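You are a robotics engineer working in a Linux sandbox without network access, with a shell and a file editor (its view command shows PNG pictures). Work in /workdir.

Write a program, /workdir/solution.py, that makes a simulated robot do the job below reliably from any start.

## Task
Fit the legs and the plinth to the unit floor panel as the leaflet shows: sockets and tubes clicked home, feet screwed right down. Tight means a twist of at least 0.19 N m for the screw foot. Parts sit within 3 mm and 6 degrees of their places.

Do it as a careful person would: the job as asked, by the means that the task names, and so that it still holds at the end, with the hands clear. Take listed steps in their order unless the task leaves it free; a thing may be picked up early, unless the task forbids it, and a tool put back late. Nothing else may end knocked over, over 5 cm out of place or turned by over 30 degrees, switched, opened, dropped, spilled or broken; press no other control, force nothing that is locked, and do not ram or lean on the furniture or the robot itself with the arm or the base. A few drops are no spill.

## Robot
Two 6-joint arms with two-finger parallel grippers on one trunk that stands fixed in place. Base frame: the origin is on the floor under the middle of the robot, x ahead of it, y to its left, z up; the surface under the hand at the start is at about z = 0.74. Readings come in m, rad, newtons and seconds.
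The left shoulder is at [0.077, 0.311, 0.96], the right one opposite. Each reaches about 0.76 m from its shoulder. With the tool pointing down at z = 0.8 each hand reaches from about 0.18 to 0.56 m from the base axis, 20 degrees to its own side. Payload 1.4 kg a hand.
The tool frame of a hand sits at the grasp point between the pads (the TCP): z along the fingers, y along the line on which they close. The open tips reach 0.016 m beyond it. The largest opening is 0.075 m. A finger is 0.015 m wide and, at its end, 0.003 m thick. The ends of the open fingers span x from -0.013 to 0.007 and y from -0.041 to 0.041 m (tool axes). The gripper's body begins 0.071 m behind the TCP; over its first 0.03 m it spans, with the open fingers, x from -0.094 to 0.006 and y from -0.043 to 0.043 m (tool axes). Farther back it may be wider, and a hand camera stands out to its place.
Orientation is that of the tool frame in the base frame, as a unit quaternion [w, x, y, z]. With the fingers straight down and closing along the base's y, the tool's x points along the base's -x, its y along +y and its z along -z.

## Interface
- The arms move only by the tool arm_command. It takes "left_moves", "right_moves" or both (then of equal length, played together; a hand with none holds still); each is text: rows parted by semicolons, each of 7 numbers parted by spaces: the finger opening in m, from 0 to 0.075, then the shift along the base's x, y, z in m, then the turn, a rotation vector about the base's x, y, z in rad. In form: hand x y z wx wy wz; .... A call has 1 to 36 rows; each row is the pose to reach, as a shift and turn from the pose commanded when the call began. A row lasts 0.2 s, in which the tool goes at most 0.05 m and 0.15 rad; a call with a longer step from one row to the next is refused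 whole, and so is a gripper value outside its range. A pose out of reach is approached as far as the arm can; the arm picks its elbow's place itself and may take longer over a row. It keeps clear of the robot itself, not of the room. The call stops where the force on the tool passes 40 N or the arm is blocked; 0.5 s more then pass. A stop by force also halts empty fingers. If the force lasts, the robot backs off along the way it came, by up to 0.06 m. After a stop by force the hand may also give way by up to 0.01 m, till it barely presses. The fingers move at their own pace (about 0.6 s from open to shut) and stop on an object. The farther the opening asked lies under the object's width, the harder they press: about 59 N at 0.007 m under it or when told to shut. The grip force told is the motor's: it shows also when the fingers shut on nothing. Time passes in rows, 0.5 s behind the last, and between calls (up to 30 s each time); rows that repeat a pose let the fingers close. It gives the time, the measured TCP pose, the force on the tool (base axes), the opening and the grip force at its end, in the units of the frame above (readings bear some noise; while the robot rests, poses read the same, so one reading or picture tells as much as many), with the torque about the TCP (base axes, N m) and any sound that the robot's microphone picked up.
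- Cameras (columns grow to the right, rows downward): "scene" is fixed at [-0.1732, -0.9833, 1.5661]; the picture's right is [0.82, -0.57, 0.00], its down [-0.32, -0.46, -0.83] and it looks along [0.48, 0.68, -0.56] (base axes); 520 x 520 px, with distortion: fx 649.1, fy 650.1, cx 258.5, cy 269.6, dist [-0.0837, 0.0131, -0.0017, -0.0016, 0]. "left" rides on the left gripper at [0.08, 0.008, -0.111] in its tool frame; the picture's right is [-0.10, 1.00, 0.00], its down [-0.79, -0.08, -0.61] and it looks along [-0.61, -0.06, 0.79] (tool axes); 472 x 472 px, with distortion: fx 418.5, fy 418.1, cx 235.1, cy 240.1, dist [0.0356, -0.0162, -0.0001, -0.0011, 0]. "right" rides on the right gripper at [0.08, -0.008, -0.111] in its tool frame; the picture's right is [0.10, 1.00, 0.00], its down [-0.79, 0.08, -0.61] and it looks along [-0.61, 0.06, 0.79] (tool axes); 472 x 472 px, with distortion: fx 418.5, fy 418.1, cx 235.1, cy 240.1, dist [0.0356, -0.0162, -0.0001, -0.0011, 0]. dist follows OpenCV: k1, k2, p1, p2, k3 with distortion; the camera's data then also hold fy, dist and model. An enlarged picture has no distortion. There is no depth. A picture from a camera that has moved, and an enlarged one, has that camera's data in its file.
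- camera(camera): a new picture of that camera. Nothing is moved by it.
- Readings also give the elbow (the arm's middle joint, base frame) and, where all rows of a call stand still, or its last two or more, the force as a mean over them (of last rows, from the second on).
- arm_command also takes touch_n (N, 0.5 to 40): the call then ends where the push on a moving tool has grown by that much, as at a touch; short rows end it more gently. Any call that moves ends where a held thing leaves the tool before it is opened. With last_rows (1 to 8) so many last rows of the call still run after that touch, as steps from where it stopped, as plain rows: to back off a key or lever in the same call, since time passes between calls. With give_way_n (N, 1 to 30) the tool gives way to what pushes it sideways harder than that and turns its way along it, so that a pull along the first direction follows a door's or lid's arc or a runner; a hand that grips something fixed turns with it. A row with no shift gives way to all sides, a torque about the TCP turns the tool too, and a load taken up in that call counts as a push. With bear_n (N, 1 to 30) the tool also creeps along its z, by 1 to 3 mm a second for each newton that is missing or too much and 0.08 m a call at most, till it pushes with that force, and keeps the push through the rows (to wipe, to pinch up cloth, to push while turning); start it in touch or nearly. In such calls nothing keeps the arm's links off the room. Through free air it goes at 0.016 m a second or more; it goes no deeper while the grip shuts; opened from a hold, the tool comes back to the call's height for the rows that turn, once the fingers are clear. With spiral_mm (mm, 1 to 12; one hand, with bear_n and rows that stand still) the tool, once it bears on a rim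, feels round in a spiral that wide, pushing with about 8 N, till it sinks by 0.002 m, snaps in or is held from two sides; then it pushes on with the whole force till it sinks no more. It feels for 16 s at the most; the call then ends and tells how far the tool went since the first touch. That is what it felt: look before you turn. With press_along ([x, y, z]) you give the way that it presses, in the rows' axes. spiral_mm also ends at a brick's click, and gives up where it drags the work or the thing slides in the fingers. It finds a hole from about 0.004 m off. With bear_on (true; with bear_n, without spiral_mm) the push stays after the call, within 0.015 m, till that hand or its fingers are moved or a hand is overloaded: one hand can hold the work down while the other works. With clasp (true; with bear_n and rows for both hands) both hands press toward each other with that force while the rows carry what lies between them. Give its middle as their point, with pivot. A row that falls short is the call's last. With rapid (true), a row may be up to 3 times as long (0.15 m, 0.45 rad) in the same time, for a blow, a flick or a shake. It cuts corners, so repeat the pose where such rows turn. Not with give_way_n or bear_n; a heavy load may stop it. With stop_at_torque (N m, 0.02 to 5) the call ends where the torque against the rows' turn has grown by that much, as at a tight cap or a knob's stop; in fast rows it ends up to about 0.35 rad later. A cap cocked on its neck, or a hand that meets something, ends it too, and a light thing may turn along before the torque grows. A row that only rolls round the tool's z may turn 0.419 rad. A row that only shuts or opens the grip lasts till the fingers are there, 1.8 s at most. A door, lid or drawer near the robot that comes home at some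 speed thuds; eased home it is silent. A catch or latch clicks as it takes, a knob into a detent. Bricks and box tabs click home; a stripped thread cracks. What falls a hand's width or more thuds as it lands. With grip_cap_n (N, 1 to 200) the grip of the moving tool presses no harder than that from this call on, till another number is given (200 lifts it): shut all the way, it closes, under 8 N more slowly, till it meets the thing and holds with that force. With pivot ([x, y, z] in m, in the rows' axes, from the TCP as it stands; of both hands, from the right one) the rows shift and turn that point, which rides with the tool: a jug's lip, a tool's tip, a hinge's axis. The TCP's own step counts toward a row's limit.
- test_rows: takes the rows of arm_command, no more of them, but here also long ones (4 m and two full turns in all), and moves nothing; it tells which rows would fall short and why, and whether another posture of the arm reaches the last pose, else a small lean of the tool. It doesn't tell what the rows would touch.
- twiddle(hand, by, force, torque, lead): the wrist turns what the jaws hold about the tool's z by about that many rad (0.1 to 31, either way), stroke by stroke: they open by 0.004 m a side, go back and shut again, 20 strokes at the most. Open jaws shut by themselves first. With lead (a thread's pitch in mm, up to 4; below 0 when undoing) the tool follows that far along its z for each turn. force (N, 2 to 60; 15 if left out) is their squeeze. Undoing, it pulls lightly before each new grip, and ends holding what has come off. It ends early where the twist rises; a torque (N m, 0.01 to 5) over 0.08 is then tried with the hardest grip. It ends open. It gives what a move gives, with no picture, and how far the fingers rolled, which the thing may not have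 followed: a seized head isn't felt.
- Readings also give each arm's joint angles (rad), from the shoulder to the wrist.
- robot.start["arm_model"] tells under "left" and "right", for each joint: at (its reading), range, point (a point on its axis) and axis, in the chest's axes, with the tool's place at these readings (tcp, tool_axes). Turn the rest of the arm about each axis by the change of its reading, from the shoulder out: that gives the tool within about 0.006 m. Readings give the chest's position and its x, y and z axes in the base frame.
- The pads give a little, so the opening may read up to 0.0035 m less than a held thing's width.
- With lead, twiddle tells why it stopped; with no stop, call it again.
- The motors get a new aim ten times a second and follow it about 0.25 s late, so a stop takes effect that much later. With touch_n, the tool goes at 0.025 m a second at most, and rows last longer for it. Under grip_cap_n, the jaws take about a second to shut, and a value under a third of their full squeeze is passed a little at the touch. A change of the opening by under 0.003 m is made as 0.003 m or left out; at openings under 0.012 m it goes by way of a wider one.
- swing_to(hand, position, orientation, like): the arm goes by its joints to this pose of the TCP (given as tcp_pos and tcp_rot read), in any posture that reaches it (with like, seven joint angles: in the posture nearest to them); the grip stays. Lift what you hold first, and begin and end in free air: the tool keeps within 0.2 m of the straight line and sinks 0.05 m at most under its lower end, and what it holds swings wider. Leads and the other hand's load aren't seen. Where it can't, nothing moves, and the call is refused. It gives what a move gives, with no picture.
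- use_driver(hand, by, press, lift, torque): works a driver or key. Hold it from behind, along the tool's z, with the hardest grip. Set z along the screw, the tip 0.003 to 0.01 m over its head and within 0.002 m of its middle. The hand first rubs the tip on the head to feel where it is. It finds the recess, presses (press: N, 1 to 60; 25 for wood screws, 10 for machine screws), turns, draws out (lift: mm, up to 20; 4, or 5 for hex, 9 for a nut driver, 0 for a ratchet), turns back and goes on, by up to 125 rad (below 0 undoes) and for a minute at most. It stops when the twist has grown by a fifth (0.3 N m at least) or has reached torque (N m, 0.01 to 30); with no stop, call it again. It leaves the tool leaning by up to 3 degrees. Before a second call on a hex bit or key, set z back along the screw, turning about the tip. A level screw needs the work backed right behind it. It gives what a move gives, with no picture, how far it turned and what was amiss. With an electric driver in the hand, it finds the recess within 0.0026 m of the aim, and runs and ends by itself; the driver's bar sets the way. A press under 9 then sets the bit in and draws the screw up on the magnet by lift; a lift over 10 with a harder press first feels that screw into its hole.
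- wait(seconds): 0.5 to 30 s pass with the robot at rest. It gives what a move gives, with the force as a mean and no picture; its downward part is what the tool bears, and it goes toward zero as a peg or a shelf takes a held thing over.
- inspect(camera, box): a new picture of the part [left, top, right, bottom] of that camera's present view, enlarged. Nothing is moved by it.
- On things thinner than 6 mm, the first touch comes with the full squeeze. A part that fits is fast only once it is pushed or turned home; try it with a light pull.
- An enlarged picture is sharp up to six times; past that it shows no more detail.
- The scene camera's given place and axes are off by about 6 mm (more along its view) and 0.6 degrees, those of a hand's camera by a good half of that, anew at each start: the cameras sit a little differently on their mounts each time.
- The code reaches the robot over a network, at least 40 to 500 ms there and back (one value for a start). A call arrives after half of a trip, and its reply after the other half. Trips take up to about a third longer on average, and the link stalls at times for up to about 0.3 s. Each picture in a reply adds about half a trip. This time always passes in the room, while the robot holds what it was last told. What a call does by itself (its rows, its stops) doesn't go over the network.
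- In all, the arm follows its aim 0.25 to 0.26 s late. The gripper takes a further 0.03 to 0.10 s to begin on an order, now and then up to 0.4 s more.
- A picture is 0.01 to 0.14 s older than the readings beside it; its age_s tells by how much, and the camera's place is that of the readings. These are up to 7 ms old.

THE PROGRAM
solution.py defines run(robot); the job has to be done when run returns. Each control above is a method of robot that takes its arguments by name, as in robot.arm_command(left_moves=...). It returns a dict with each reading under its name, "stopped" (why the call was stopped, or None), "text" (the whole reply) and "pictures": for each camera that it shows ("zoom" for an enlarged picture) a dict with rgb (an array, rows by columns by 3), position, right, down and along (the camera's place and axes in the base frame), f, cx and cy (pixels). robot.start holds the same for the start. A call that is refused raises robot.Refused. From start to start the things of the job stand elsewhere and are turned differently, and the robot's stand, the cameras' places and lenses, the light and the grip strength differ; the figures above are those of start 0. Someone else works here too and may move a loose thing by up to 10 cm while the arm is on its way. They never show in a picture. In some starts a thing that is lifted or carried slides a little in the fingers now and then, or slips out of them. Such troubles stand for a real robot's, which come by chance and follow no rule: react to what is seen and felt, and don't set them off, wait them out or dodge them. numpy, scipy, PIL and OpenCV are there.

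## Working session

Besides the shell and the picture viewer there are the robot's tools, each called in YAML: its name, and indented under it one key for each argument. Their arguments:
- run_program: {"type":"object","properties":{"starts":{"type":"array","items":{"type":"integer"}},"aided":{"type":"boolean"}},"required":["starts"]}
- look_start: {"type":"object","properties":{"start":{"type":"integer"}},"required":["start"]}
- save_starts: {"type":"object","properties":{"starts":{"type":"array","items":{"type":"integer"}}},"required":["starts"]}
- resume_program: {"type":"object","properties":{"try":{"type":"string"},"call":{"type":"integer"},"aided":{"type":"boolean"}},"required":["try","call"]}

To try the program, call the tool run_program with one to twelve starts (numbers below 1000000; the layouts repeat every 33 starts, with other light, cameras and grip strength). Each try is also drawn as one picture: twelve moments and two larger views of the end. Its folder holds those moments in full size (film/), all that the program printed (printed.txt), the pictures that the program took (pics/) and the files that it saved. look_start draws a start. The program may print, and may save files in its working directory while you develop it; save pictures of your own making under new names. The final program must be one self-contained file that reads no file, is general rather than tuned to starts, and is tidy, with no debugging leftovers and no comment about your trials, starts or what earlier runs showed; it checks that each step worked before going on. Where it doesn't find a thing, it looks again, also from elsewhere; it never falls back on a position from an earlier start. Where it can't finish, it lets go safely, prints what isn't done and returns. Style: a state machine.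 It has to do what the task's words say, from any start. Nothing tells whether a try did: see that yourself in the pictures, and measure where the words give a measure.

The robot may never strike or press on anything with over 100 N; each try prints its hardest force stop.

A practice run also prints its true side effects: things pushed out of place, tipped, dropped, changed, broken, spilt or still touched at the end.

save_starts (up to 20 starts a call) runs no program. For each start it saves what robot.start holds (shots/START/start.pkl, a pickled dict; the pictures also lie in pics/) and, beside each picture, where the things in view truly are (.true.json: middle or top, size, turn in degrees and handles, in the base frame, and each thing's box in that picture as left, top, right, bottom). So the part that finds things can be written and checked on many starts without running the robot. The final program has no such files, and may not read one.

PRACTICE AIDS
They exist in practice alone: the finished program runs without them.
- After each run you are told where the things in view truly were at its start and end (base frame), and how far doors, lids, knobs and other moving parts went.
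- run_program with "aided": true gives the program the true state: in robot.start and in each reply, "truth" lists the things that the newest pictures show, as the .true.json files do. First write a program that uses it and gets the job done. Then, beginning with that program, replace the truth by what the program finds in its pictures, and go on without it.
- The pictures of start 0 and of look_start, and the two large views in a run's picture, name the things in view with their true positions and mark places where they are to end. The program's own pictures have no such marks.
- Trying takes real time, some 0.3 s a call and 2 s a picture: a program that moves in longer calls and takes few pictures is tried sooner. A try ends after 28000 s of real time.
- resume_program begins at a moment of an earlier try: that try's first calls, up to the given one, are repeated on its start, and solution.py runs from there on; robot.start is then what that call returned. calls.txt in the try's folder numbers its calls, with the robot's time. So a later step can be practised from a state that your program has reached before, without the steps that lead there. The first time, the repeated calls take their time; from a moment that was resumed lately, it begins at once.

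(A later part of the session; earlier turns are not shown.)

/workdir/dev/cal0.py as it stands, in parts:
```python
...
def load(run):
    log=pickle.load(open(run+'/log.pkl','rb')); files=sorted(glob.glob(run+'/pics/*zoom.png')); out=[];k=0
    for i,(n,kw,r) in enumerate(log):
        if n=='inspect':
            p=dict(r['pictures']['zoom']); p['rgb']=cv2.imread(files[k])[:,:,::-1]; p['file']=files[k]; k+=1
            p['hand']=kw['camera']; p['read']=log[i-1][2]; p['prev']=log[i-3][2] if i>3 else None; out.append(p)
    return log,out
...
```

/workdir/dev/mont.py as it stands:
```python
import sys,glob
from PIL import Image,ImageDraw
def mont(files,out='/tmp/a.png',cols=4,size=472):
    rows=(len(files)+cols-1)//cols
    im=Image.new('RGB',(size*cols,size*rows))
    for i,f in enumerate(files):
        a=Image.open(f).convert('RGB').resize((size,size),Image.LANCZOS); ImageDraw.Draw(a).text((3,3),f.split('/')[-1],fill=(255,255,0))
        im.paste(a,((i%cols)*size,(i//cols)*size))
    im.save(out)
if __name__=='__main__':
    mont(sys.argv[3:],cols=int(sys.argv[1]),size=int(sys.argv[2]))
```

run_program:
  starts: [6]

```text
start 6: the program ran to its end; ended at 85 s after 36 calls; force stops 0; side effects: none; picture: runs/009_start6/film.png
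truly, at the start (base frame, m): unit floor panel middle [0.456, 0.017, 0.749], turned -90.0 degrees; plinth clip middle [0.281, 0.194, 0.748], turned 163.0 degrees; plinth clip middle [0.33, -0.443, 0.748], turned 165.0 degrees; short navy plinth middle [0.663, 0.012, 0.805], turned -97.0 degrees; leg socket middle [0.424, 0.307, 0.768], turned -89.0 degrees; leg tube middle [0.331, 0.233, 0.756], turned 89.0 degrees; screw foot middle [0.295, 0.408, 0.76], turned 85.0 degrees; leg socket middle [0.422, -0.199, 0.768], turned -88.0 degrees; leg tube middle [0.306, -0.144, 0.79], turned -96.0 degrees; screw foot middle [0.651, -0.219, 0.76], turned -12.0 degrees; leg socket middle [0.425, 0.219, 0.768], turned -89.0 degrees; leg tube middle [0.404, 0.424, 0.756], turned 153.0 degrees; screw foot middle [0.663, 0.298, 0.76], turned -39.0 degrees; leg socket middle [0.425, -0.287, 0.768], turned -88.0 degrees; leg tube middle [0.318, -0.274, 0.756], turned 115.0 degrees; screw foot middle [0.468, -0.372, 0.76], turned 5.0 degrees
truly, at the end (base frame, m): unit floor panel middle [0.457, 0.017, 0.749], turned -90.0 degrees; plinth clip middle [0.281, 0.194, 0.748], turned 163.0 degrees; plinth clip middle [0.33, -0.443, 0.748], turned 165.0 degrees; short navy plinth middle [0.663, 0.012, 0.805], turned -97.0 degrees; leg socket middle [0.424, 0.307, 0.768], turned -89.0 degrees; leg tube middle [0.331, 0.233, 0.756], turned 89.0 degrees; leg socket middle [0.422, -0.199, 0.768], turned -88.0 degrees; leg tube middle [0.306, -0.144, 0.79], turned -96.0 degrees; screw foot middle [0.651, -0.219, 0.76], turned -12.0 degrees; leg socket middle [0.425, 0.219, 0.768], turned -89.0 degrees; leg tube middle [0.404, 0.424, 0.756], turned 153.0 degrees; screw foot middle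 [0.663, 0.298, 0.76], turned -39.0 degrees; leg socket middle [0.425, -0.287, 0.768], turned -88.0 degrees; leg tube middle [0.318, -0.274, 0.756], turned 115.0 degrees; screw foot middle [0.468, -0.372, 0.76], turned 5.0 degrees; plinth holder middle [0.676, 0.01, 0.754], turned -97.0 degrees
2
["stopped in row 24 (right hand): the force on the tool changed by as much as was asked; the commanded pose now lies on the row's line, as far along as the tool got"]
tilt 75 tcp height 0.07313836305071197 down in tool [0.9601 0.0159 0.2791] [-1.2, -0.4, 2.1] [-0.37, 0.65, 0.11]
18 go right [0.6179 0.0713 0.8689] err [-2.6055  3.0005 24.0324] [ 0.1897 -1.7818  0.0803] F [-5.8, -3.8, 2.0] None [] 0.89
[]
tilt 65 tcp height 0.05003122130234494 down in tool [0.9095 0.0143 0.4155] [-5.9, -2.9, 4.6] [-0.27, 0.36, 0.0]
21 go right [0.6227 0.0743 0.8374] err [ 0.761   0.8097 30.1175] [ 0.9603 -1.7138  0.1368] F [-7.1, -3.7, 0.3] None [] 1.21
[]
tilt 55 tcp height 0.023670173620414348 down in tool [0.8266 0.0014 0.5628] [-3.4, -1.4, 4.2] [-0.28, 0.27, -0.03]
24 go right [ 0.4535 -0.0458  0.8942] err [-0.0219 -4.4625  5.1528] [-0.9117  0.9259  0.2694] F [-0.4, 0.1, -1.9] None [] 1.33
25 go right [0.4427 0.0045 0.8541] err [-0.4047 -2.7481 20.8694] [ 1.3173 -0.617  -0.3234] F [-4.1, -3.7, -0.5] None [] 0.85
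26 go right [0.4421 0.0041 0.8142] err [5.8543 4.6002 2.1969] [ 1.1943 -0.6485 -0.2042] F [1.0, 0.6, 1.1] None [] 1.1
["stopped in row 18 (right hand): the force on the tool changed by as much as was asked; the commanded pose now lies on the row's line, as far along as the tool got"]
tilt 10 0 tcp height 0.025521819874291807 down in tool [ 0.2053 -0.0171  0.9786] [0.5, 1.1, 3.4] [-0.22, 0.06, -0.01]
29 go right [0.4409 0.0033 0.8575] err [0.2488 0.396  5.49  ] [ 0.3805  1.0614 -0.4421] F [5.0, 4.9, -1.8] None [] 1.21
30 go right [0.4404 0.0029 0.8178] err [ 6.4209  3.4173 23.7193] [ 1.8859 -2.1452 -0.0894] F [1.0, 0.3, 2.6] None [] 0.88
["stopped in row 20 (right hand): the force on the tool changed by as much as was asked; the commanded pose now lies on the row's line, as far along as the tool got"]
tilt 35 0 tcp height 0.026728091026137935 down in tool [ 0.6308 -0.0067  0.7759] [-0.3, -0.2, 2.1] [-0.1, 0.03, 0.0]
no 60 35 110
no 60 50 110
33 go right [0.4413 0.0012 0.8591] err [-3.0936  2.5566 -2.9407] [-1.37    0.9452  0.8124] F [3.9, 4.7, -1.7] None [] 1.98
34 go right [0.4408 0.0009 0.8196] err [ 1.1722  3.5202 19.8256] [ 1.0978 -1.9871  0.1944] F [-0.6, 1.3, 1.6] None [] 0.7
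["stopped in row 13 (right hand): the force on the tool changed by as much as was asked; the commanded pose now lies on the row's line, as far along as the tool got"]
tilt 40 90 tcp height 0.04904752420308367 down in tool [-0.0132 -0.6856  0.7278] [0.4, 0.2, -0.3] [-0.03, 0.01, 0.05]
```

```bash
cd /workdir; d=$(ls -d runs/* | tail -1); grep -v ' go ' $d/printed.txt | cut -c1-220;  python3 dev/mont.py 3 520 $d/pics/*zoom.png
```

```text
[]
tilt 95 tcp height 0.1268466243832903 down in tool [ 0.9917 -0.0042 -0.1283] [-5.8, -4.4, 8.0] [-0.36, 0.58, 0.07]
["stopped in row 22 (right hand): the force on the tool changed by as much as was asked; the commanded pose now lies on the row's line, as far along as the tool got"]
tilt 85 tcp height 0.09689593501687932 down in tool [0.9929 0.0121 0.1181] [1.5, 0.9, -1.3] [-0.01, -0.03, -0.01]
["stopped in row 24 (right hand): the force on the tool changed by as much as was asked; the commanded pose now lies on the row's line, as far along as the tool got"]
tilt 75 tcp height 0.07313836305071197 down in tool [0.9601 0.0159 0.2791] [-1.2, -0.4, 2.1] [-0.37, 0.65, 0.11]
[]
tilt 65 tcp height 0.05003122130234494 down in tool [0.9095 0.0143 0.4155] [-5.9, -2.9, 4.6] [-0.27, 0.36, 0.0]
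[]
tilt 55 tcp height 0.023670173620414348 down in tool [0.8266 0.0014 0.5628] [-3.4, -1.4, 4.2] [-0.28, 0.27, -0.03]
["stopped in row 18 (right hand): the force on the tool changed by as much as was asked; the commanded pose now lies on the row's line, as far along as the tool got"]
tilt 10 0 tcp height 0.025521819874291807 down in tool [ 0.2053 -0.0171  0.9786] [0.5, 1.1, 3.4] [-0.22, 0.06, -0.01]
["stopped in row 20 (right hand): the force on the tool changed by as much as was asked; the commanded pose now lies on the row's line, as far along as the tool got"]
tilt 35 0 tcp height 0.026728091026137935 down in tool [ 0.6308 -0.0067  0.7759] [-0.3, -0.2, 2.1] [-0.1, 0.03, 0.0]
no 60 35 110
no 60 50 110
["stopped in row 13 (right hand): the force on the tool changed by as much as was asked; the commanded pose now lies on the row's line, as far along as the tool got"]
tilt 40 90 tcp height 0.04904752420308367 down in tool [-0.0132 -0.6856  0.7278] [0.4, 0.2, -0.3] [-0.03, 0.01, 0.05]
```

View /tmp/a.png

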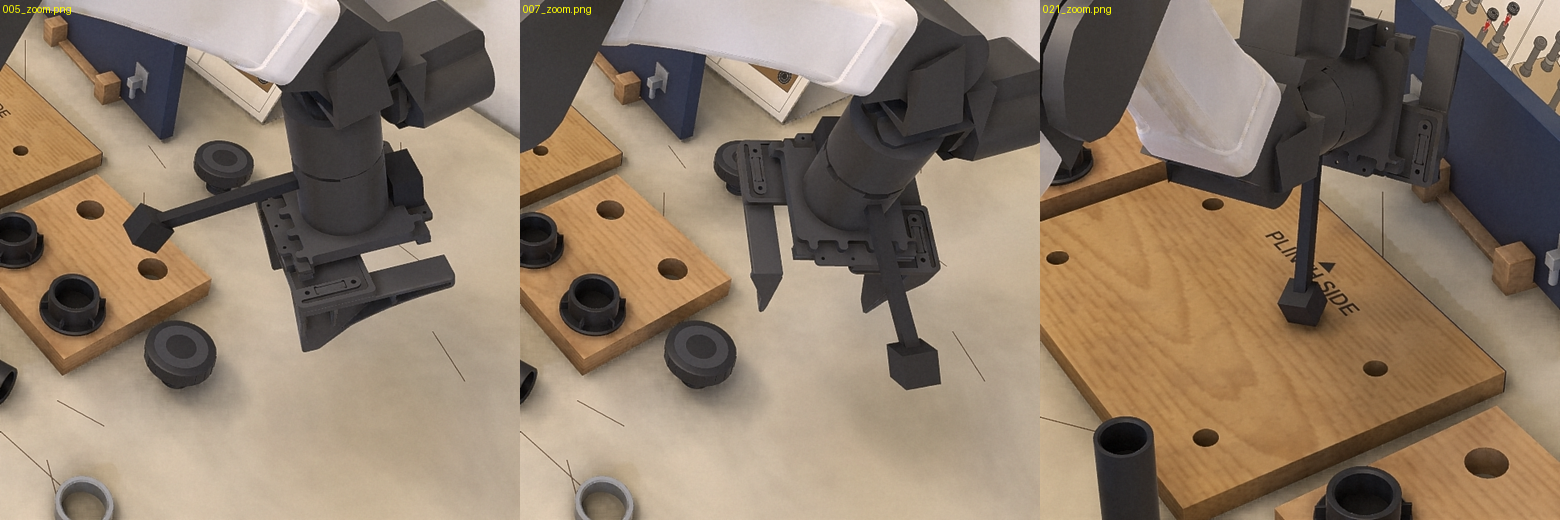

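```bash
cd /workdir/dev
python3 - <<'EOF'
import pickle,cv2,numpy as np
from base import *
out=[]
for h in('right','left'):
    acc=[];M=[]
    for s in range(20):
        d=pickle.load(open(f'../shots/{s}/start.pkl','rb')); p=d['pictures'][h]
        K=np.array([[p['f'],0,p['cx']],[0,p['fy'],p['cy']],[0,0,1]]); im=cv2.undistort(p['rgb'],K,p['dist'],None,np.array([[418.5,0,235.5],[0,418.5,235.5],[0,0,1]]))
        acc.append(im.astype(float)); m=d['arm_model'][h]; Rt=np.array(m['tool_axes']).T
        M.append(np.r_[Rt.T@(p['position']-np.array(d[h+'_tcp_pos'])),Rt.T@p['right'],Rt.T@p['down'],Rt.T@p['along'],p['cx'],p['cy'],p['fy']])
    print(h,np.mean(M,0),np.std(M,0)); a=np.array(acc); out.append(np.median(a,0)); out.append(np.percentile(a,90,axis=0))
cv2.imwrite('/tmp/a.png',(np.clip(np.hstack(out)/255,0,1)**.7*255)[:,:,::-1])
# colour statistics
import json
for s in range(20):
    d=pickle.load(open(f'../shots/{s}/start.pkl','rb')); row=[]
    for h in('right','left'):
        a=cv2.GaussianBlur(d['pictures'][h]['rgb'].astype('f4'),(0,0),1)+1; L=a.mean(2); S=np.log(a[...,0]/a[...,2])
        br=L>0.55*np.percentile(L,90); hist,e=np.histogram(S[br],np.arange(-.3,1.6,.04)); hist=np.convolve(hist,[1,2,1],'same')
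        pk=[round(float(e[i]+.02),2) for i in range(1,len(hist)-1) if hist[i]>hist[i-1] and hist[i]>=hist[i+1] and hist[i]>.05*hist.max()]
        f=(slice(330,380),slice(400,450)); row.append(f"{h[0]} L90 {np.percentile(L,90):.0f} S{pk} fing L {L[f].mean():.0f} S {S[f].mean():.2f}")
    print(s,' | '.join(row))
EOF
```

```text
right [  0.0794  -0.0076  -0.111    0.0974   0.9952  -0.0002  -0.7873   0.0769  -0.6118  -0.6089   0.0597   0.791  235.1    240.1    418.1   ] [0.0004 0.0002 0.0003 0.0007 0.0001 0.0008 0.0005 0.0008 0.0007 0.0007 0.0008 0.0005 0.     0.     0.    ]
left [  0.0801   0.0073  -0.1115  -0.0976   0.9952  -0.0001  -0.7873  -0.0772  -0.6118  -0.6089  -0.0596   0.791  235.1    240.1    418.1   ] [0.0001 0.0001 0.0002 0.0007 0.0001 0.0008 0.0006 0.0008 0.0007 0.0007 0.0007 0.0005 0.     0.     0.    ]
0 r L90 158 S[0.36, 0.84] fing L 49 S 0.17 | l L90 169 S[0.28] fing L 49 S 0.19
1 r L90 157 S[0.28, 0.72] fing L 51 S 0.04 | l L90 114 S[0.16, 0.28] fing L 31 S 0.12
2 r L90 154 S[0.24, 0.72] fing L 48 S 0.09 | l L90 157 S[0.24, 0.72] fing L 38 S 0.09
3 r L90 176 S[0.32, 0.44, 0.84] fing L 65 S 0.21 | l L90 143 S[0.16, 0.36, 0.8] fing L 54 S 0.15
4 r L90 169 S[0.08, 0.24] fing L 54 S 0.06 | l L90 157 S[0.32, 0.76] fing L 46 S 0.07
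5 r L90 189 S[0.32, 0.8] fing L 77 S 0.10 | l L90 184 S[0.2, 0.68] fing L 56 S 0.02
6 r L90 178 S[0.04, 0.24, 0.68] fing L 62 S -0.04 | l L90 170 S[0.24, 0.68] fing L 65 S -0.01
7 r L90 201 S[0.28] fing L 54 S 0.13 | l L90 185 S[0.28, 0.72] fing L 51 S 0.20
8 r L90 172 S[0.28, 0.76] fing L 58 S 0.05 | l L90 189 S[0.24, 0.36, 0.84] fing L 64 S 0.17
9 r L90 143 S[0.32, 0.8] fing L 50 S 0.07 | l L90 151 S[0.08, 0.24, 0.68] fing L 45 S -0.03
10 r L90 161 S[0.32, 0.84] fing L 56 S 0.12 | l L90 180 S[0.2, 0.36, 0.84] fing L 62 S 0.15
11 r L90 124 S[0.4, 0.88] fing L 45 S 0.13 | l L90 142 S[0.2, 0.4, 0.88] fing L 50 S 0.11
12 r L90 155 S[0.2, 0.36, 0.8] fing L 63 S 0.12 | l L90 152 S[0.16, 0.32, 0.76] fing L 54 S 0.09
13 r L90 165 S[0.4, 0.88] fing L 52 S 0.14 | l L90 157 S[0.36, 0.8] fing L 43 S 0.10
14 r L90 161 S[0.36, 0.8] fing L 56 S 0.17 | l L90 177 S[0.4, 0.92] fing L 51 S 0.30
15 r L90 150 S[0.36, 0.84] fing L 46 S 0.19 | l L90 143 S[0.4, 0.88] fing L 46 S 0.20
16 r L90 181 S[0.32, 0.8] fing L 59 S 0.12 | l L90 150 S[0.36, 0.84] fing L 43 S 0.16
17 r L90 182 S[0.32, 0.76] fing L 73 S 0.10 | l L90 167 S[0.36, 0.8] fing L 47 S 0.17
18 r L90 160 S[0.24, 0.72] fing L 57 S 0.03 | l L90 170 S[0.16] fing L 46 S -0.03
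19 r L90 133 S[0.36, 0.88] fing L 36 S 0.27 | l L90 132 S[0.36] fing L 36 S 0.29[ WARN:0@1.129] global loadsave.cpp:1063 imwrite_ Unsupported depth image for selected encoder is fallbacked to CV_8U.
```

View /tmp/a.png

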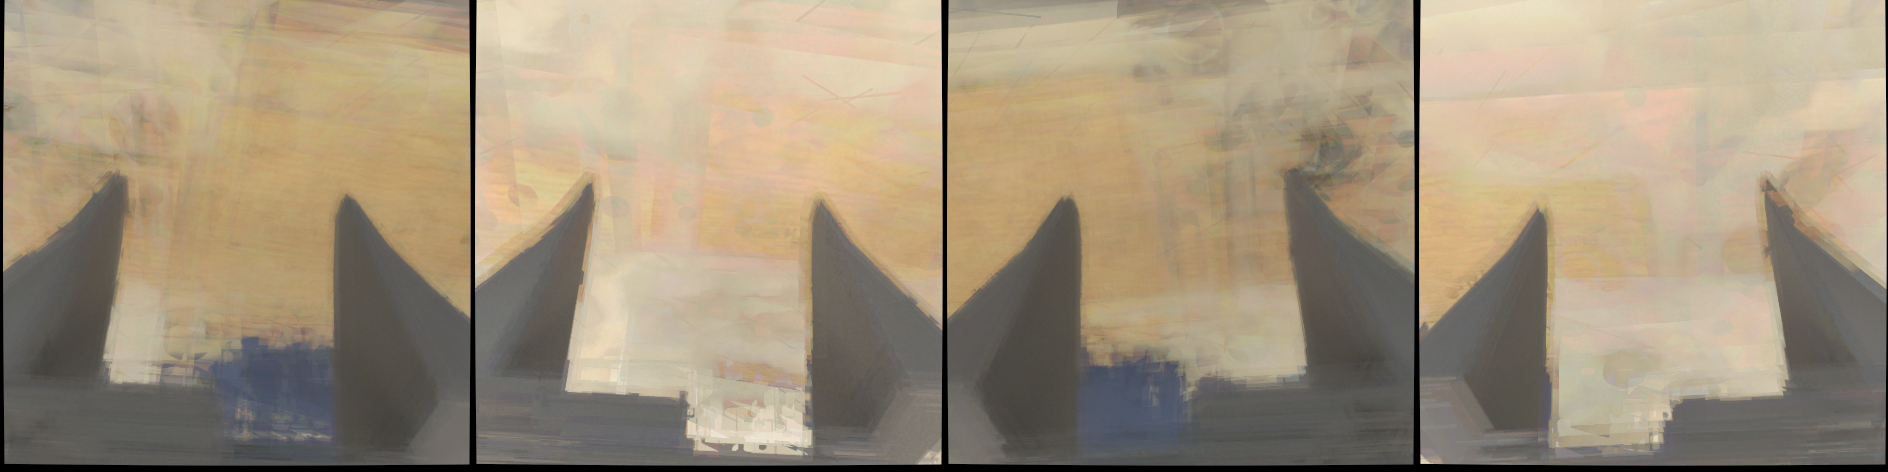

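```bash
cd /workdir; ls; ls dev runs; cat dev/base.py dev/kin.py
```

```text
dev
pics
runs
shots
solution.py
start0
dev:
base.py
cal0.py
cal1.py
cal2.py
cal_0.pkl
cal_17.pkl
cal_6.pkl
e1.py
e2.py
e3.py
e4.py
e5.py
e6.py
fr1.py
kin.py
kin0.py
mont.py
reach.py

runs:
002_start1
003_start0
004_start0
005_start0
006_start0
006_start17
006_start6
007_start17
008_start6
009_start6
import numpy as np, pickle, time, os
from scipy.spatial.transform import Rotation as Rot
np.set_printoptions(precision=4,suppress=True,linewidth=160)
def quatR(q): return Rot.from_quat([q[1],q[2],q[3],q[0]]).as_matrix()
def rv(v): return Rot.from_rotvec(v).as_matrix()
def logR(R): return Rot.from_matrix(R).as_rotvec()
DOWN=np.diag([-1.,1,-1])
def tool(yaw=0,tilt=0,roll=0):
    return rv([0,0,np.radians(yaw)])@rv([0,-np.radians(tilt),0])@DOWN@rv([0,0,np.radians(roll)])
class Rec:
    def __init__(s,robot):
        s.r=robot; s.log=[('start',{},s.strip(robot.start))]; s.last=robot.start; s.grip={'left':0.075,'right':0.075}
    def strip(s,r):
        d={k:v for k,v in r.items() if k!='pictures'}
        d['pictures']={c:{a:b for a,b in p.items() if a!='rgb'} for c,p in r.get('pictures',{}).items()}
        return d
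    def call(s,name,**kw):
        t=time.time(); r=getattr(s.r,name)(**kw); s.log.append((name,kw,s.strip(r)))
        s.log[-1][2]['real']=time.time()-t
        if 'left_tcp_pos' in r or 'right_tcp_pos' in r: s.last={**s.last,**r}
        return r
    def save(s): pickle.dump(s.log,open('log.pkl','wb'))
    def pose(s,h): return np.array(s.last[h+'_tcp_pos']),quatR(s.last[h+'_tcp_rot'])
    def rel(s,h,dp,w=(0,0,0),grip=None,step=0.04,hold=1,n=None,**kw):
        if grip is not None: s.grip[h]=grip
        dp=np.array(dp,float);w=np.array(w,float)
        n=n or max(1,int(np.ceil(max(np.linalg.norm(dp)/step,np.linalg.norm(w)/0.14))))
        rows=[np.r_[s.grip[h],dp*f,w*f] for f in list(np.arange(1,n+1)/n)+[1]*hold]
        return s.call('arm_command',**{h+'_moves':'; '.join(' '.join(f'{x:.5f}' for x in r) for r in rows)},**kw)
    def go(s,h,p,R,**kw):
        p0,R0=s.pose(h); r=s.rel(h,np.array(p)-p0,logR(R@R0.T),**kw)
        p1,R1=s.pose(h); print(len(s.log)-1,'go',h,np.array(p),'err',(p1-p)*1000,np.degrees(logR(R1@R.T)),'F',r.get(h+'_force'),r['stopped'],list(r['pictures']),round(s.log[-1][2]['real'],2))
        return r
import numpy as np
from scipy.spatial.transform import Rotation as Rot
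UPPER=0.264; FORE=np.hypot(0.245,0.06); FANG=np.arctan2(0.06,0.245); L4=0.074; L5=0.1663
SIDE={'left':1,'right':-1}
R0=np.array([[0,0,1.],[0,1,0],[-1,0,0]])
def Rx(a): c,s=np.cos(a),np.sin(a); return np.array([[1,0,0],[0,c,-s],[0,s,c]])
def Ry(a): c,s=np.cos(a),np.sin(a); return np.array([[c,0,s],[0,1,0],[-s,0,c]])
def Rz(a): c,s=np.cos(a),np.sin(a); return np.array([[c,-s,0],[s,c,0],[0,0,1]])
def neutral(h,q):
    s=SIDE[h]; return np.array([-s*q[0],q[1],q[3]-np.pi/2,q[4],s*(q[5]-np.pi/2),-s*q[6]])
def fk(h,a,full=False):
    p=np.array([0.06,0.3*SIDE[h],0.96]); R=Rz(a[0]); P=[p]; A=[R[:,2]]
    p=p+R@[0.02,0,0]; R=R@Ry(a[1]); P.append(p);A.append(R[:,1])
    p=p+R@[0,0,UPPER]; R=R@Ry(a[2]); P.append(p);A.append(R[:,1])
    p=p+R@[0.245,0,0.06]; R=R@Ry(a[3]); P.append(p);A.append(R[:,1])
    p=p+R@[L4,0,0]; R=R@Rz(a[4]); P.append(p);A.append(R[:,2])
    R=R@Rx(a[5]); P.append(p);A.append(R[:,0]); p=p+R@[L5,0,-0.044]
    return (p,R@R0,np.array(P),np.array(A)) if full else (p,R@R0)
def ik(h,p,R):
    W=np.array(p)-L5*R[:,2]-0.044*R[:,0]-[0.06,0.3*SIDE[h],0.96]; a1=np.arctan2(W[1],W[0]); M=Rz(-a1)@R@R0.T
    y5=np.arcsin(np.clip(M[1,0],-1,1)); P=np.arctan2(-M[2,0],M[0,0]); roll=np.arctan2(-M[1,2],M[1,1])
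    r=np.hypot(W[0],W[1])-0.02-L4*np.cos(P); z=W[2]+L4*np.sin(P); D=np.hypot(r,z)
    if D>UPPER+FORE: return None,UPPER+FORE-D
    e=np.arctan2(z,r); b=np.arccos((UPPER**2+D*D-FORE**2)/(2*UPPER*D)); g=np.arccos((FORE**2+D*D-UPPER**2)/(2*FORE*D))
    q2=np.pi/2-e-b; f=FANG-(e-g)
    return np.array([a1,q2,f-q2,P-f,y5,roll]),UPPER+FORE-D
def ok(h,p,R,m=0.01):
    a,s=ik(h,p,R)
    return a is not None and s>m and abs(a[3])<1.5 and abs(a[4])<1.45 and abs(a[5])<1.98
```

View /workdir/start0/pics/000_scene.png

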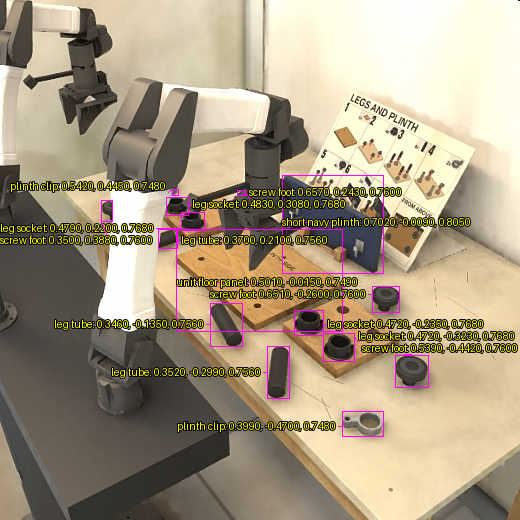

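```bash
cd /workdir; ls runs/005_start0/pics | head -80; ls runs/004_start0/pics runs/003_start0/pics; cat dev/mont.py; cat dev/cal1.py; cat dev/cal2.py
```

```text
000_left.json
000_left.png
000_right.json
000_right.png
000_scene.json
000_scene.png
006_right.json
006_right.png
007_zoom.json
007_zoom.png
010_right.json
010_right.png
011_zoom.json
011_zoom.png
017_right.json
017_right.png
018_zoom.json
018_zoom.png
024_right.json
024_right.png
025_zoom.json
025_zoom.png
029_right.json
029_right.png
030_zoom.json
030_zoom.png
036_right.json
036_right.png
037_zoom.json
037_zoom.png
043_right.json
043_right.png
044_zoom.json
044_zoom.png
050_right.json
050_right.png
051_zoom.json
051_zoom.png
055_right.json
055_right.png
056_zoom.json
056_zoom.png
059_right.json
059_right.png
060_zoom.json
060_zoom.png
064_scene.json
064_scene.png
065_zoom.json
065_zoom.png
068_scene.json
068_scene.png
069_zoom.json
069_zoom.png
072_scene.json
072_scene.png
073_zoom.json
073_zoom.png
runs/003_start0/pics:
000_left.json
000_left.png
000_right.json
000_right.png
000_scene.json
000_scene.png
001_zoom.json
001_zoom.png
002_zoom.json
002_zoom.png
003_zoom.json
003_zoom.png
004_zoom.json
004_zoom.png
005_zoom.json
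005_zoom.png
006_scene.json
006_scene.png

runs/004_start0/pics:
000_left.json
000_left.png
000_right.json
000_right.png
000_scene.json
000_scene.png
002_right.json
002_right.png
004_right.json
004_right.png
007_right.json
007_right.png
009_right.json
009_right.png
011_right.json
011_right.png
014_right.json
014_right.png
016_right.json
016_right.png
018_right.json
018_right.png
021_right.json
021_right.png
023_right.json
023_right.png
026_right.json
026_right.png
028_right.json
028_right.png
030_right.json
030_right.png
033_right.json
033_right.png
034_scene.json
034_scene.png
import sys,glob
from PIL import Image,ImageDraw
def mont(files,out='/tmp/a.png',cols=4,size=472):
    rows=(len(files)+cols-1)//cols
    im=Image.new('RGB',(size*cols,size*rows))
    for i,f in enumerate(files):
        a=Image.open(f).convert('RGB').resize((size,size),Image.LANCZOS); ImageDraw.Draw(a).text((3,3),f.split('/')[-1],fill=(255,255,0))
        im.paste(a,((i%cols)*size,(i//cols)*size))
    im.save(out)
if __name__=='__main__':
    mont(sys.argv[3:],cols=int(sys.argv[1]),size=int(sys.argv[2]))
from cal0 import *
def chans(p):
    a=cv2.GaussianBlur(p['rgb'].astype(np.float32),(0,0),0.8)+4
    p['L']=a[:,:,0]*.5+a[:,:,1]*.5; p['S']=np.log(a[:,:,0]/a[:,:,2]); p['C']=(a[:,:,0]-a[:,:,2])
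def model(g,cam):
    X=[];N=[];K=[]
    for ax,sg in((0,1),(0,-1),(1,1),(1,-1)):
        half=[.15,.115]; n=np.zeros(3); n[ax]=sg; t=np.zeros(3); t[1-ax]=1
        s=np.linspace(-1,1,40)[:,None]*(half[1-ax]-.006)
        top=n*half[ax]+s*t+[0,0,.009]; vis=cam[ax]*sg-half[ax]
        if (ax,sg)==(1,1): 
            X+=list(top);N+=[n]*40;K+=[3]*40
        elif vis>0.04: X+=list(top);N+=[n-[0,0,1]]*40;K+=[1]*40
        elif vis<0: X+=list(top);N+=[n]*40;K+=[0]*40
        X[-40:]=X[-40:]
    return X,N,K
def edges(g,cam):
    X=[];T=[];O=[];K=[]
    for ax,sg in((0,1),(0,-1),(1,1),(1,-1)):
        half=[.15,.115]; n=np.zeros(3); n[ax]=sg; t=np.zeros(3); t[1-ax]=1
        s=np.linspace(-1,1,40)[:,None]*(half[1-ax]-.006); top=n*half[ax]+s*t+[0,0,.009]; vis=cam[ax]*sg-half[ax]
        k=1 if (vis>0.03 or (ax,sg)==(1,1)) else 0 if vis<0 else None
        if k is not None: X+=list(top);T+=[t]*40;O+=[n]*40;K+=[k+10*(2*ax+(sg>0))]*40
    for i,(hx,hy) in enumerate([(-g[0],g[1]),(g[0],g[1]),(-g[0],g[2]),(g[0],g[2])]):
        for a in np.arange(20)*np.pi/10:
            e=np.array([np.cos(a),np.sin(a),0]); X.append(np.array([hx,hy,.009])+g[3]*e);T.append([-e[1],e[0],0]);O.append(-e);K.append(2+10*i)
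    return np.array(X),np.array(T),np.array(O),np.array(K)
def search(p,R,t,X,T,O,K,W):
    u=proj(p,R,t,X); d=proj(p,R,t,X+1e-4*T)-u; n=np.c_[-d[:,1],d[:,0]]; n/=np.linalg.norm(n,axis=1)[:,None]
    n*=np.sign(((proj(p,R,t,X+1e-4*O)-u)*n).sum(1))[:,None]
    s=np.arange(-W-3,W+3.1,.5); U=u[:,None]+s[None,:,None]*n[:,None]
    sm=lambda im:map_coordinates(im,[U[...,1],U[...,0]],order=1,cval=np.nan)
    L,S,C=sm(p['L']),sm(p['S']),sm(p['C']); k=K%10
    if W>8:
        sc=(S[:,:-12]-S[:,12:])*(np.minimum(L[:,:-12],L[:,12:])>55); sc=np.where((k==2)[:,None],0,sc); thr=.15; off=s[6:-6]
    else:
        sc=np.where((k==0)[:,None],C[:,4:-8]-C[:,8:-4],L[:,4:-8]-L[:,8:-4]); sc=sc*(S[:,:-12]>.6)*((L[:,12:]>55)|(k!=0)[:,None]); thr=8; off=s[6:-6]
    sc=np.nan_to_num(sc); i=np.argmax(sc*np.exp(-.5*(off/W)**2),1); r=np.arange(len(i)); i=np.clip(i,1,len(off)-2)
    a,b,c=sc[r,i-1],sc[r,i],sc[r,i+1]; den=a-2*b+c; o=off[i]+.5*np.clip(np.where(den<0,.5*(a-c)/np.minimum(den,-1e-9),0),-1,1)
    okk=(b>thr)&(np.abs(o)<W-.6); return okk,u+o[:,None]*n,n
def fit(p,Rp,c,g):
    chans(p); R0_,t0=camRT(p); R0_=Rp.T@R0_; t0=Rp.T@(t0-c); x=np.zeros(6)
    pose=lambda x:(rv(x[:3])@R0_,t0+x[3:])
    for W in(40,25,12,8,8,5,3,3):
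        R,t=pose(x); X,T,O,K=edges(g,t); k,u,n=search(p,R,t,X,T,O,K,W)
        f=lambda x:np.r_[((proj(p,*pose(x),X[k])-u[k])*n[k]).sum(1),x[:3]/.05*W/2,x[3:]/.015*W/2]
        o=least_squares(f,x,loss='cauchy',f_scale=W/6); x=o.x
    p['obs']=(K[k],np.where(k)[0],u[k],n[k],t); r=f(x)[:-6]; p['fit']=pose(x); p['rms']=np.median(np.abs(r)); p['n']=(np.abs(r)<1).sum()
    p['nh']=sum(((K[k]==2+10*i)&(np.abs(r)<1)).sum()>8 for i in range(4)); p['J']=o.jac[:-6]
    return x
if __name__=='__main__':
  g=np.array([.11,-.075,.05,.007])
  for st in (6,0,17):
    log,P=load(f'../runs/006_start{st}'); pan=[t for t in log[0][2]['truth'] if 'panel' in t['name']][0]
    Rp=Rz(np.radians(pan['yaw'])); c=np.array(pan['centre'])
    for it in range(3 if st==6 else 1):
        for p in P: fit(p,Rp,c,g)
        G=[p for p in P if p['nh']>=2 and p['n']>70]
        def f(z):
            out=[]
            for i,p in enumerate(G[:24]):
                K,idx,u,n,t=p['obs']; X=edges(z[:4],t)[0][idx]; R,t=p['fit']; x=z[4+6*i:10+6*i]
                out.append(((proj(p,rv(x[:3])@R,t+x[3:],X)-u)*n).sum(1))
            return np.concatenate(out)
        if st==6:
            z=least_squares(f,np.r_[g,np.zeros(6*len(G[:24]))],loss='cauchy',f_scale=.5,max_nfev=6).x; g=z[:4]; print(g*1e3,len(G))
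    print([(p['nh'],int(p['n']),round(float(p['rms']),2)) for p in P][:30])
    ims=[]
    for p in P[0:72:6]:
        R,t=p['fit']; im=p['rgb'][:,:,::-1].copy()
        for u in proj(p,R,t,edges(g,t)[0]): cv2.circle(im,tuple(np.round(u).astype(int)),1,(0,255,0),-1)
        ims.append(im)
    if st==6: cv2.imwrite('/tmp/a.png',cv2.resize(np.vstack([np.hstack(ims[i:i+4]) for i in(0,4,8)]),None,fx=.75,fy=.75,interpolation=cv2.INTER_AREA))
    pickle.dump((Rp,c,[{k:v for k,v in p.items() if k not in('rgb','L','S','C')} for p in P]),open(f'cal_{st}.pkl','wb'))
from cal0 import *
def grav(h,a):
    p,R,P,A=fk(h,a,True)
    pts=[(2,(P[1]+P[2])/2,1.3),(3,(P[2]+P[3])/2,1.0),(4,(P[3]+P[4])/2,.45),(5,P[4],.35),(6,P[5]+R[:,2]*.06,.7)]
    return np.array([sum(A[j]@np.cross(c-P[j],[0,0,-9.81*m]) for k,c,m in pts if k>j) for j in range(6)])
def data(st,h):
    Rp,c,P=pickle.load(open(f'cal_{st}.pkl','rb')); D=[]
    prev=None
    for p in P:
        if p['hand']!=h: continue
        r=p['read']; a=neutral(h,r[h+'_joint angles']); pt,Rt=np.array(r[h+'_tcp_pos']),quatR(r[h+'_tcp_rot'])
        Rc,tc=camRT(p); a2=ik(h,pt,Rt)[0]
        d=dict(a=a,Rm=Rt.T@Rc,tm=Rt.T@(tc-pt),R=Rp@p['fit'][0],t=Rp@p['fit'][1]+c,g=grav(h,a),dir=np.sign(a-prev) if prev is not None else np.zeros(6),Rc=Rc,tc=tc,p=p)
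        J=p['J']; H=J.T@J; B=np.kron(np.eye(2),Rp.T); C=np.linalg.inv(B.T@H@B+np.eye(6)*1e-3)*.5**2+np.diag([1e-3]*3+[3e-4]*3)**2; d['W']=np.linalg.cholesky(np.linalg.inv(C)).T
        prev=a
        if p['nh']>=3 and p['n']>100: D.append(d)
    return D
def feats(d,kinds):
    F=[]
    for k in kinds:
        F.append({'off':np.ones(6),'g':d['g'],'sg':np.tanh(d['g']/.02),'dir':d['dir'],'lin':d['a'],'sin':np.sin(d['a']),'cos':np.cos(d['a']),'s2':np.sin(2*d['a']),'c2':np.cos(2*d['a'])}[k])
    return np.array(F)
def run(st,h,kinds,verbose=False):
    D=data(st,h); Rm=Rot.from_matrix([d['Rm'] for d in D]).mean().as_matrix(); tm=np.mean([d['tm'] for d in D],0)
    def err(z):
        E=[]
        for d in D:
            p,R=fk(h,d['a']+(feats(d,kinds)*z[12:].reshape(-1,6)).sum(0))
            Rc=R@rv(z[:3])@Rm; tc=p+R@(tm+z[3:6]); 
            Rb=rv(z[6:9]); Rc=Rb@Rc; tc=Rb@(tc-[.45,0,.75])+[.45,0,.75]+z[9:12]
            E.append(np.r_[logR(Rc@d['R'].T),tc-d['t']])
        return np.array(E)
    sig=np.r_[[.007]*3,[.003]*3,1e-4,1e-4,.005,5e-4,5e-4,1e-4,[.1]*(6*len(kinds))]
    f=lambda z:np.r_[np.concatenate([d['W']@e for d,e in zip(D,err(z))]),z/sig]
    o=least_squares(lambda y:f(y*sig),np.zeros(len(sig)),method='lm'); z=o.x*sig; E=err(z)
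    print(st,h,kinds,len(D),'cost %.0f'%o.cost,'rot',np.degrees(E[:,:3].std(0)).round(2),'pos',(E[:,3:].std(0)*1e3).round(1))
    if verbose:
        print('  mount',np.degrees(z[:3]).round(2),(z[3:6]*1e3).round(1),'base',np.degrees(z[6:9]).round(2),(z[9:12]*1e3).round(1))
        for k,v in zip(kinds,z[12:].reshape(-1,6)): print('  ',k,np.degrees(v).round(2))
    return D,E
if __name__=='__main__':
  for st in(0,6,17):
    for h in('right','left'):
        run(st,h,['off']); run(st,h,['off','dir']); run(st,h,['off','g','dir'],True); run(st,h,['off','sg','dir']); run(st,h,['off','g','sg','dir','lin'])
```

```bash
cd /workdir/runs/005_start0/pics; python3 /workdir/dev/mont.py 4 400 007_zoom.png 011_zoom.png 018_zoom.png 025_zoom.png 030_zoom.png 037_zoom.png 044_zoom.png 051_zoom.png 056_zoom.png 060_zoom.png 065_zoom.png 069_zoom.png; cp /tmp/a.png /tmp/b.png; cd ../../003_start0/pics; python3 /workdir/dev/mont.py 3 520 001_zoom.png 002_zoom.png 003_zoom.png
```

```text
(no output)
```

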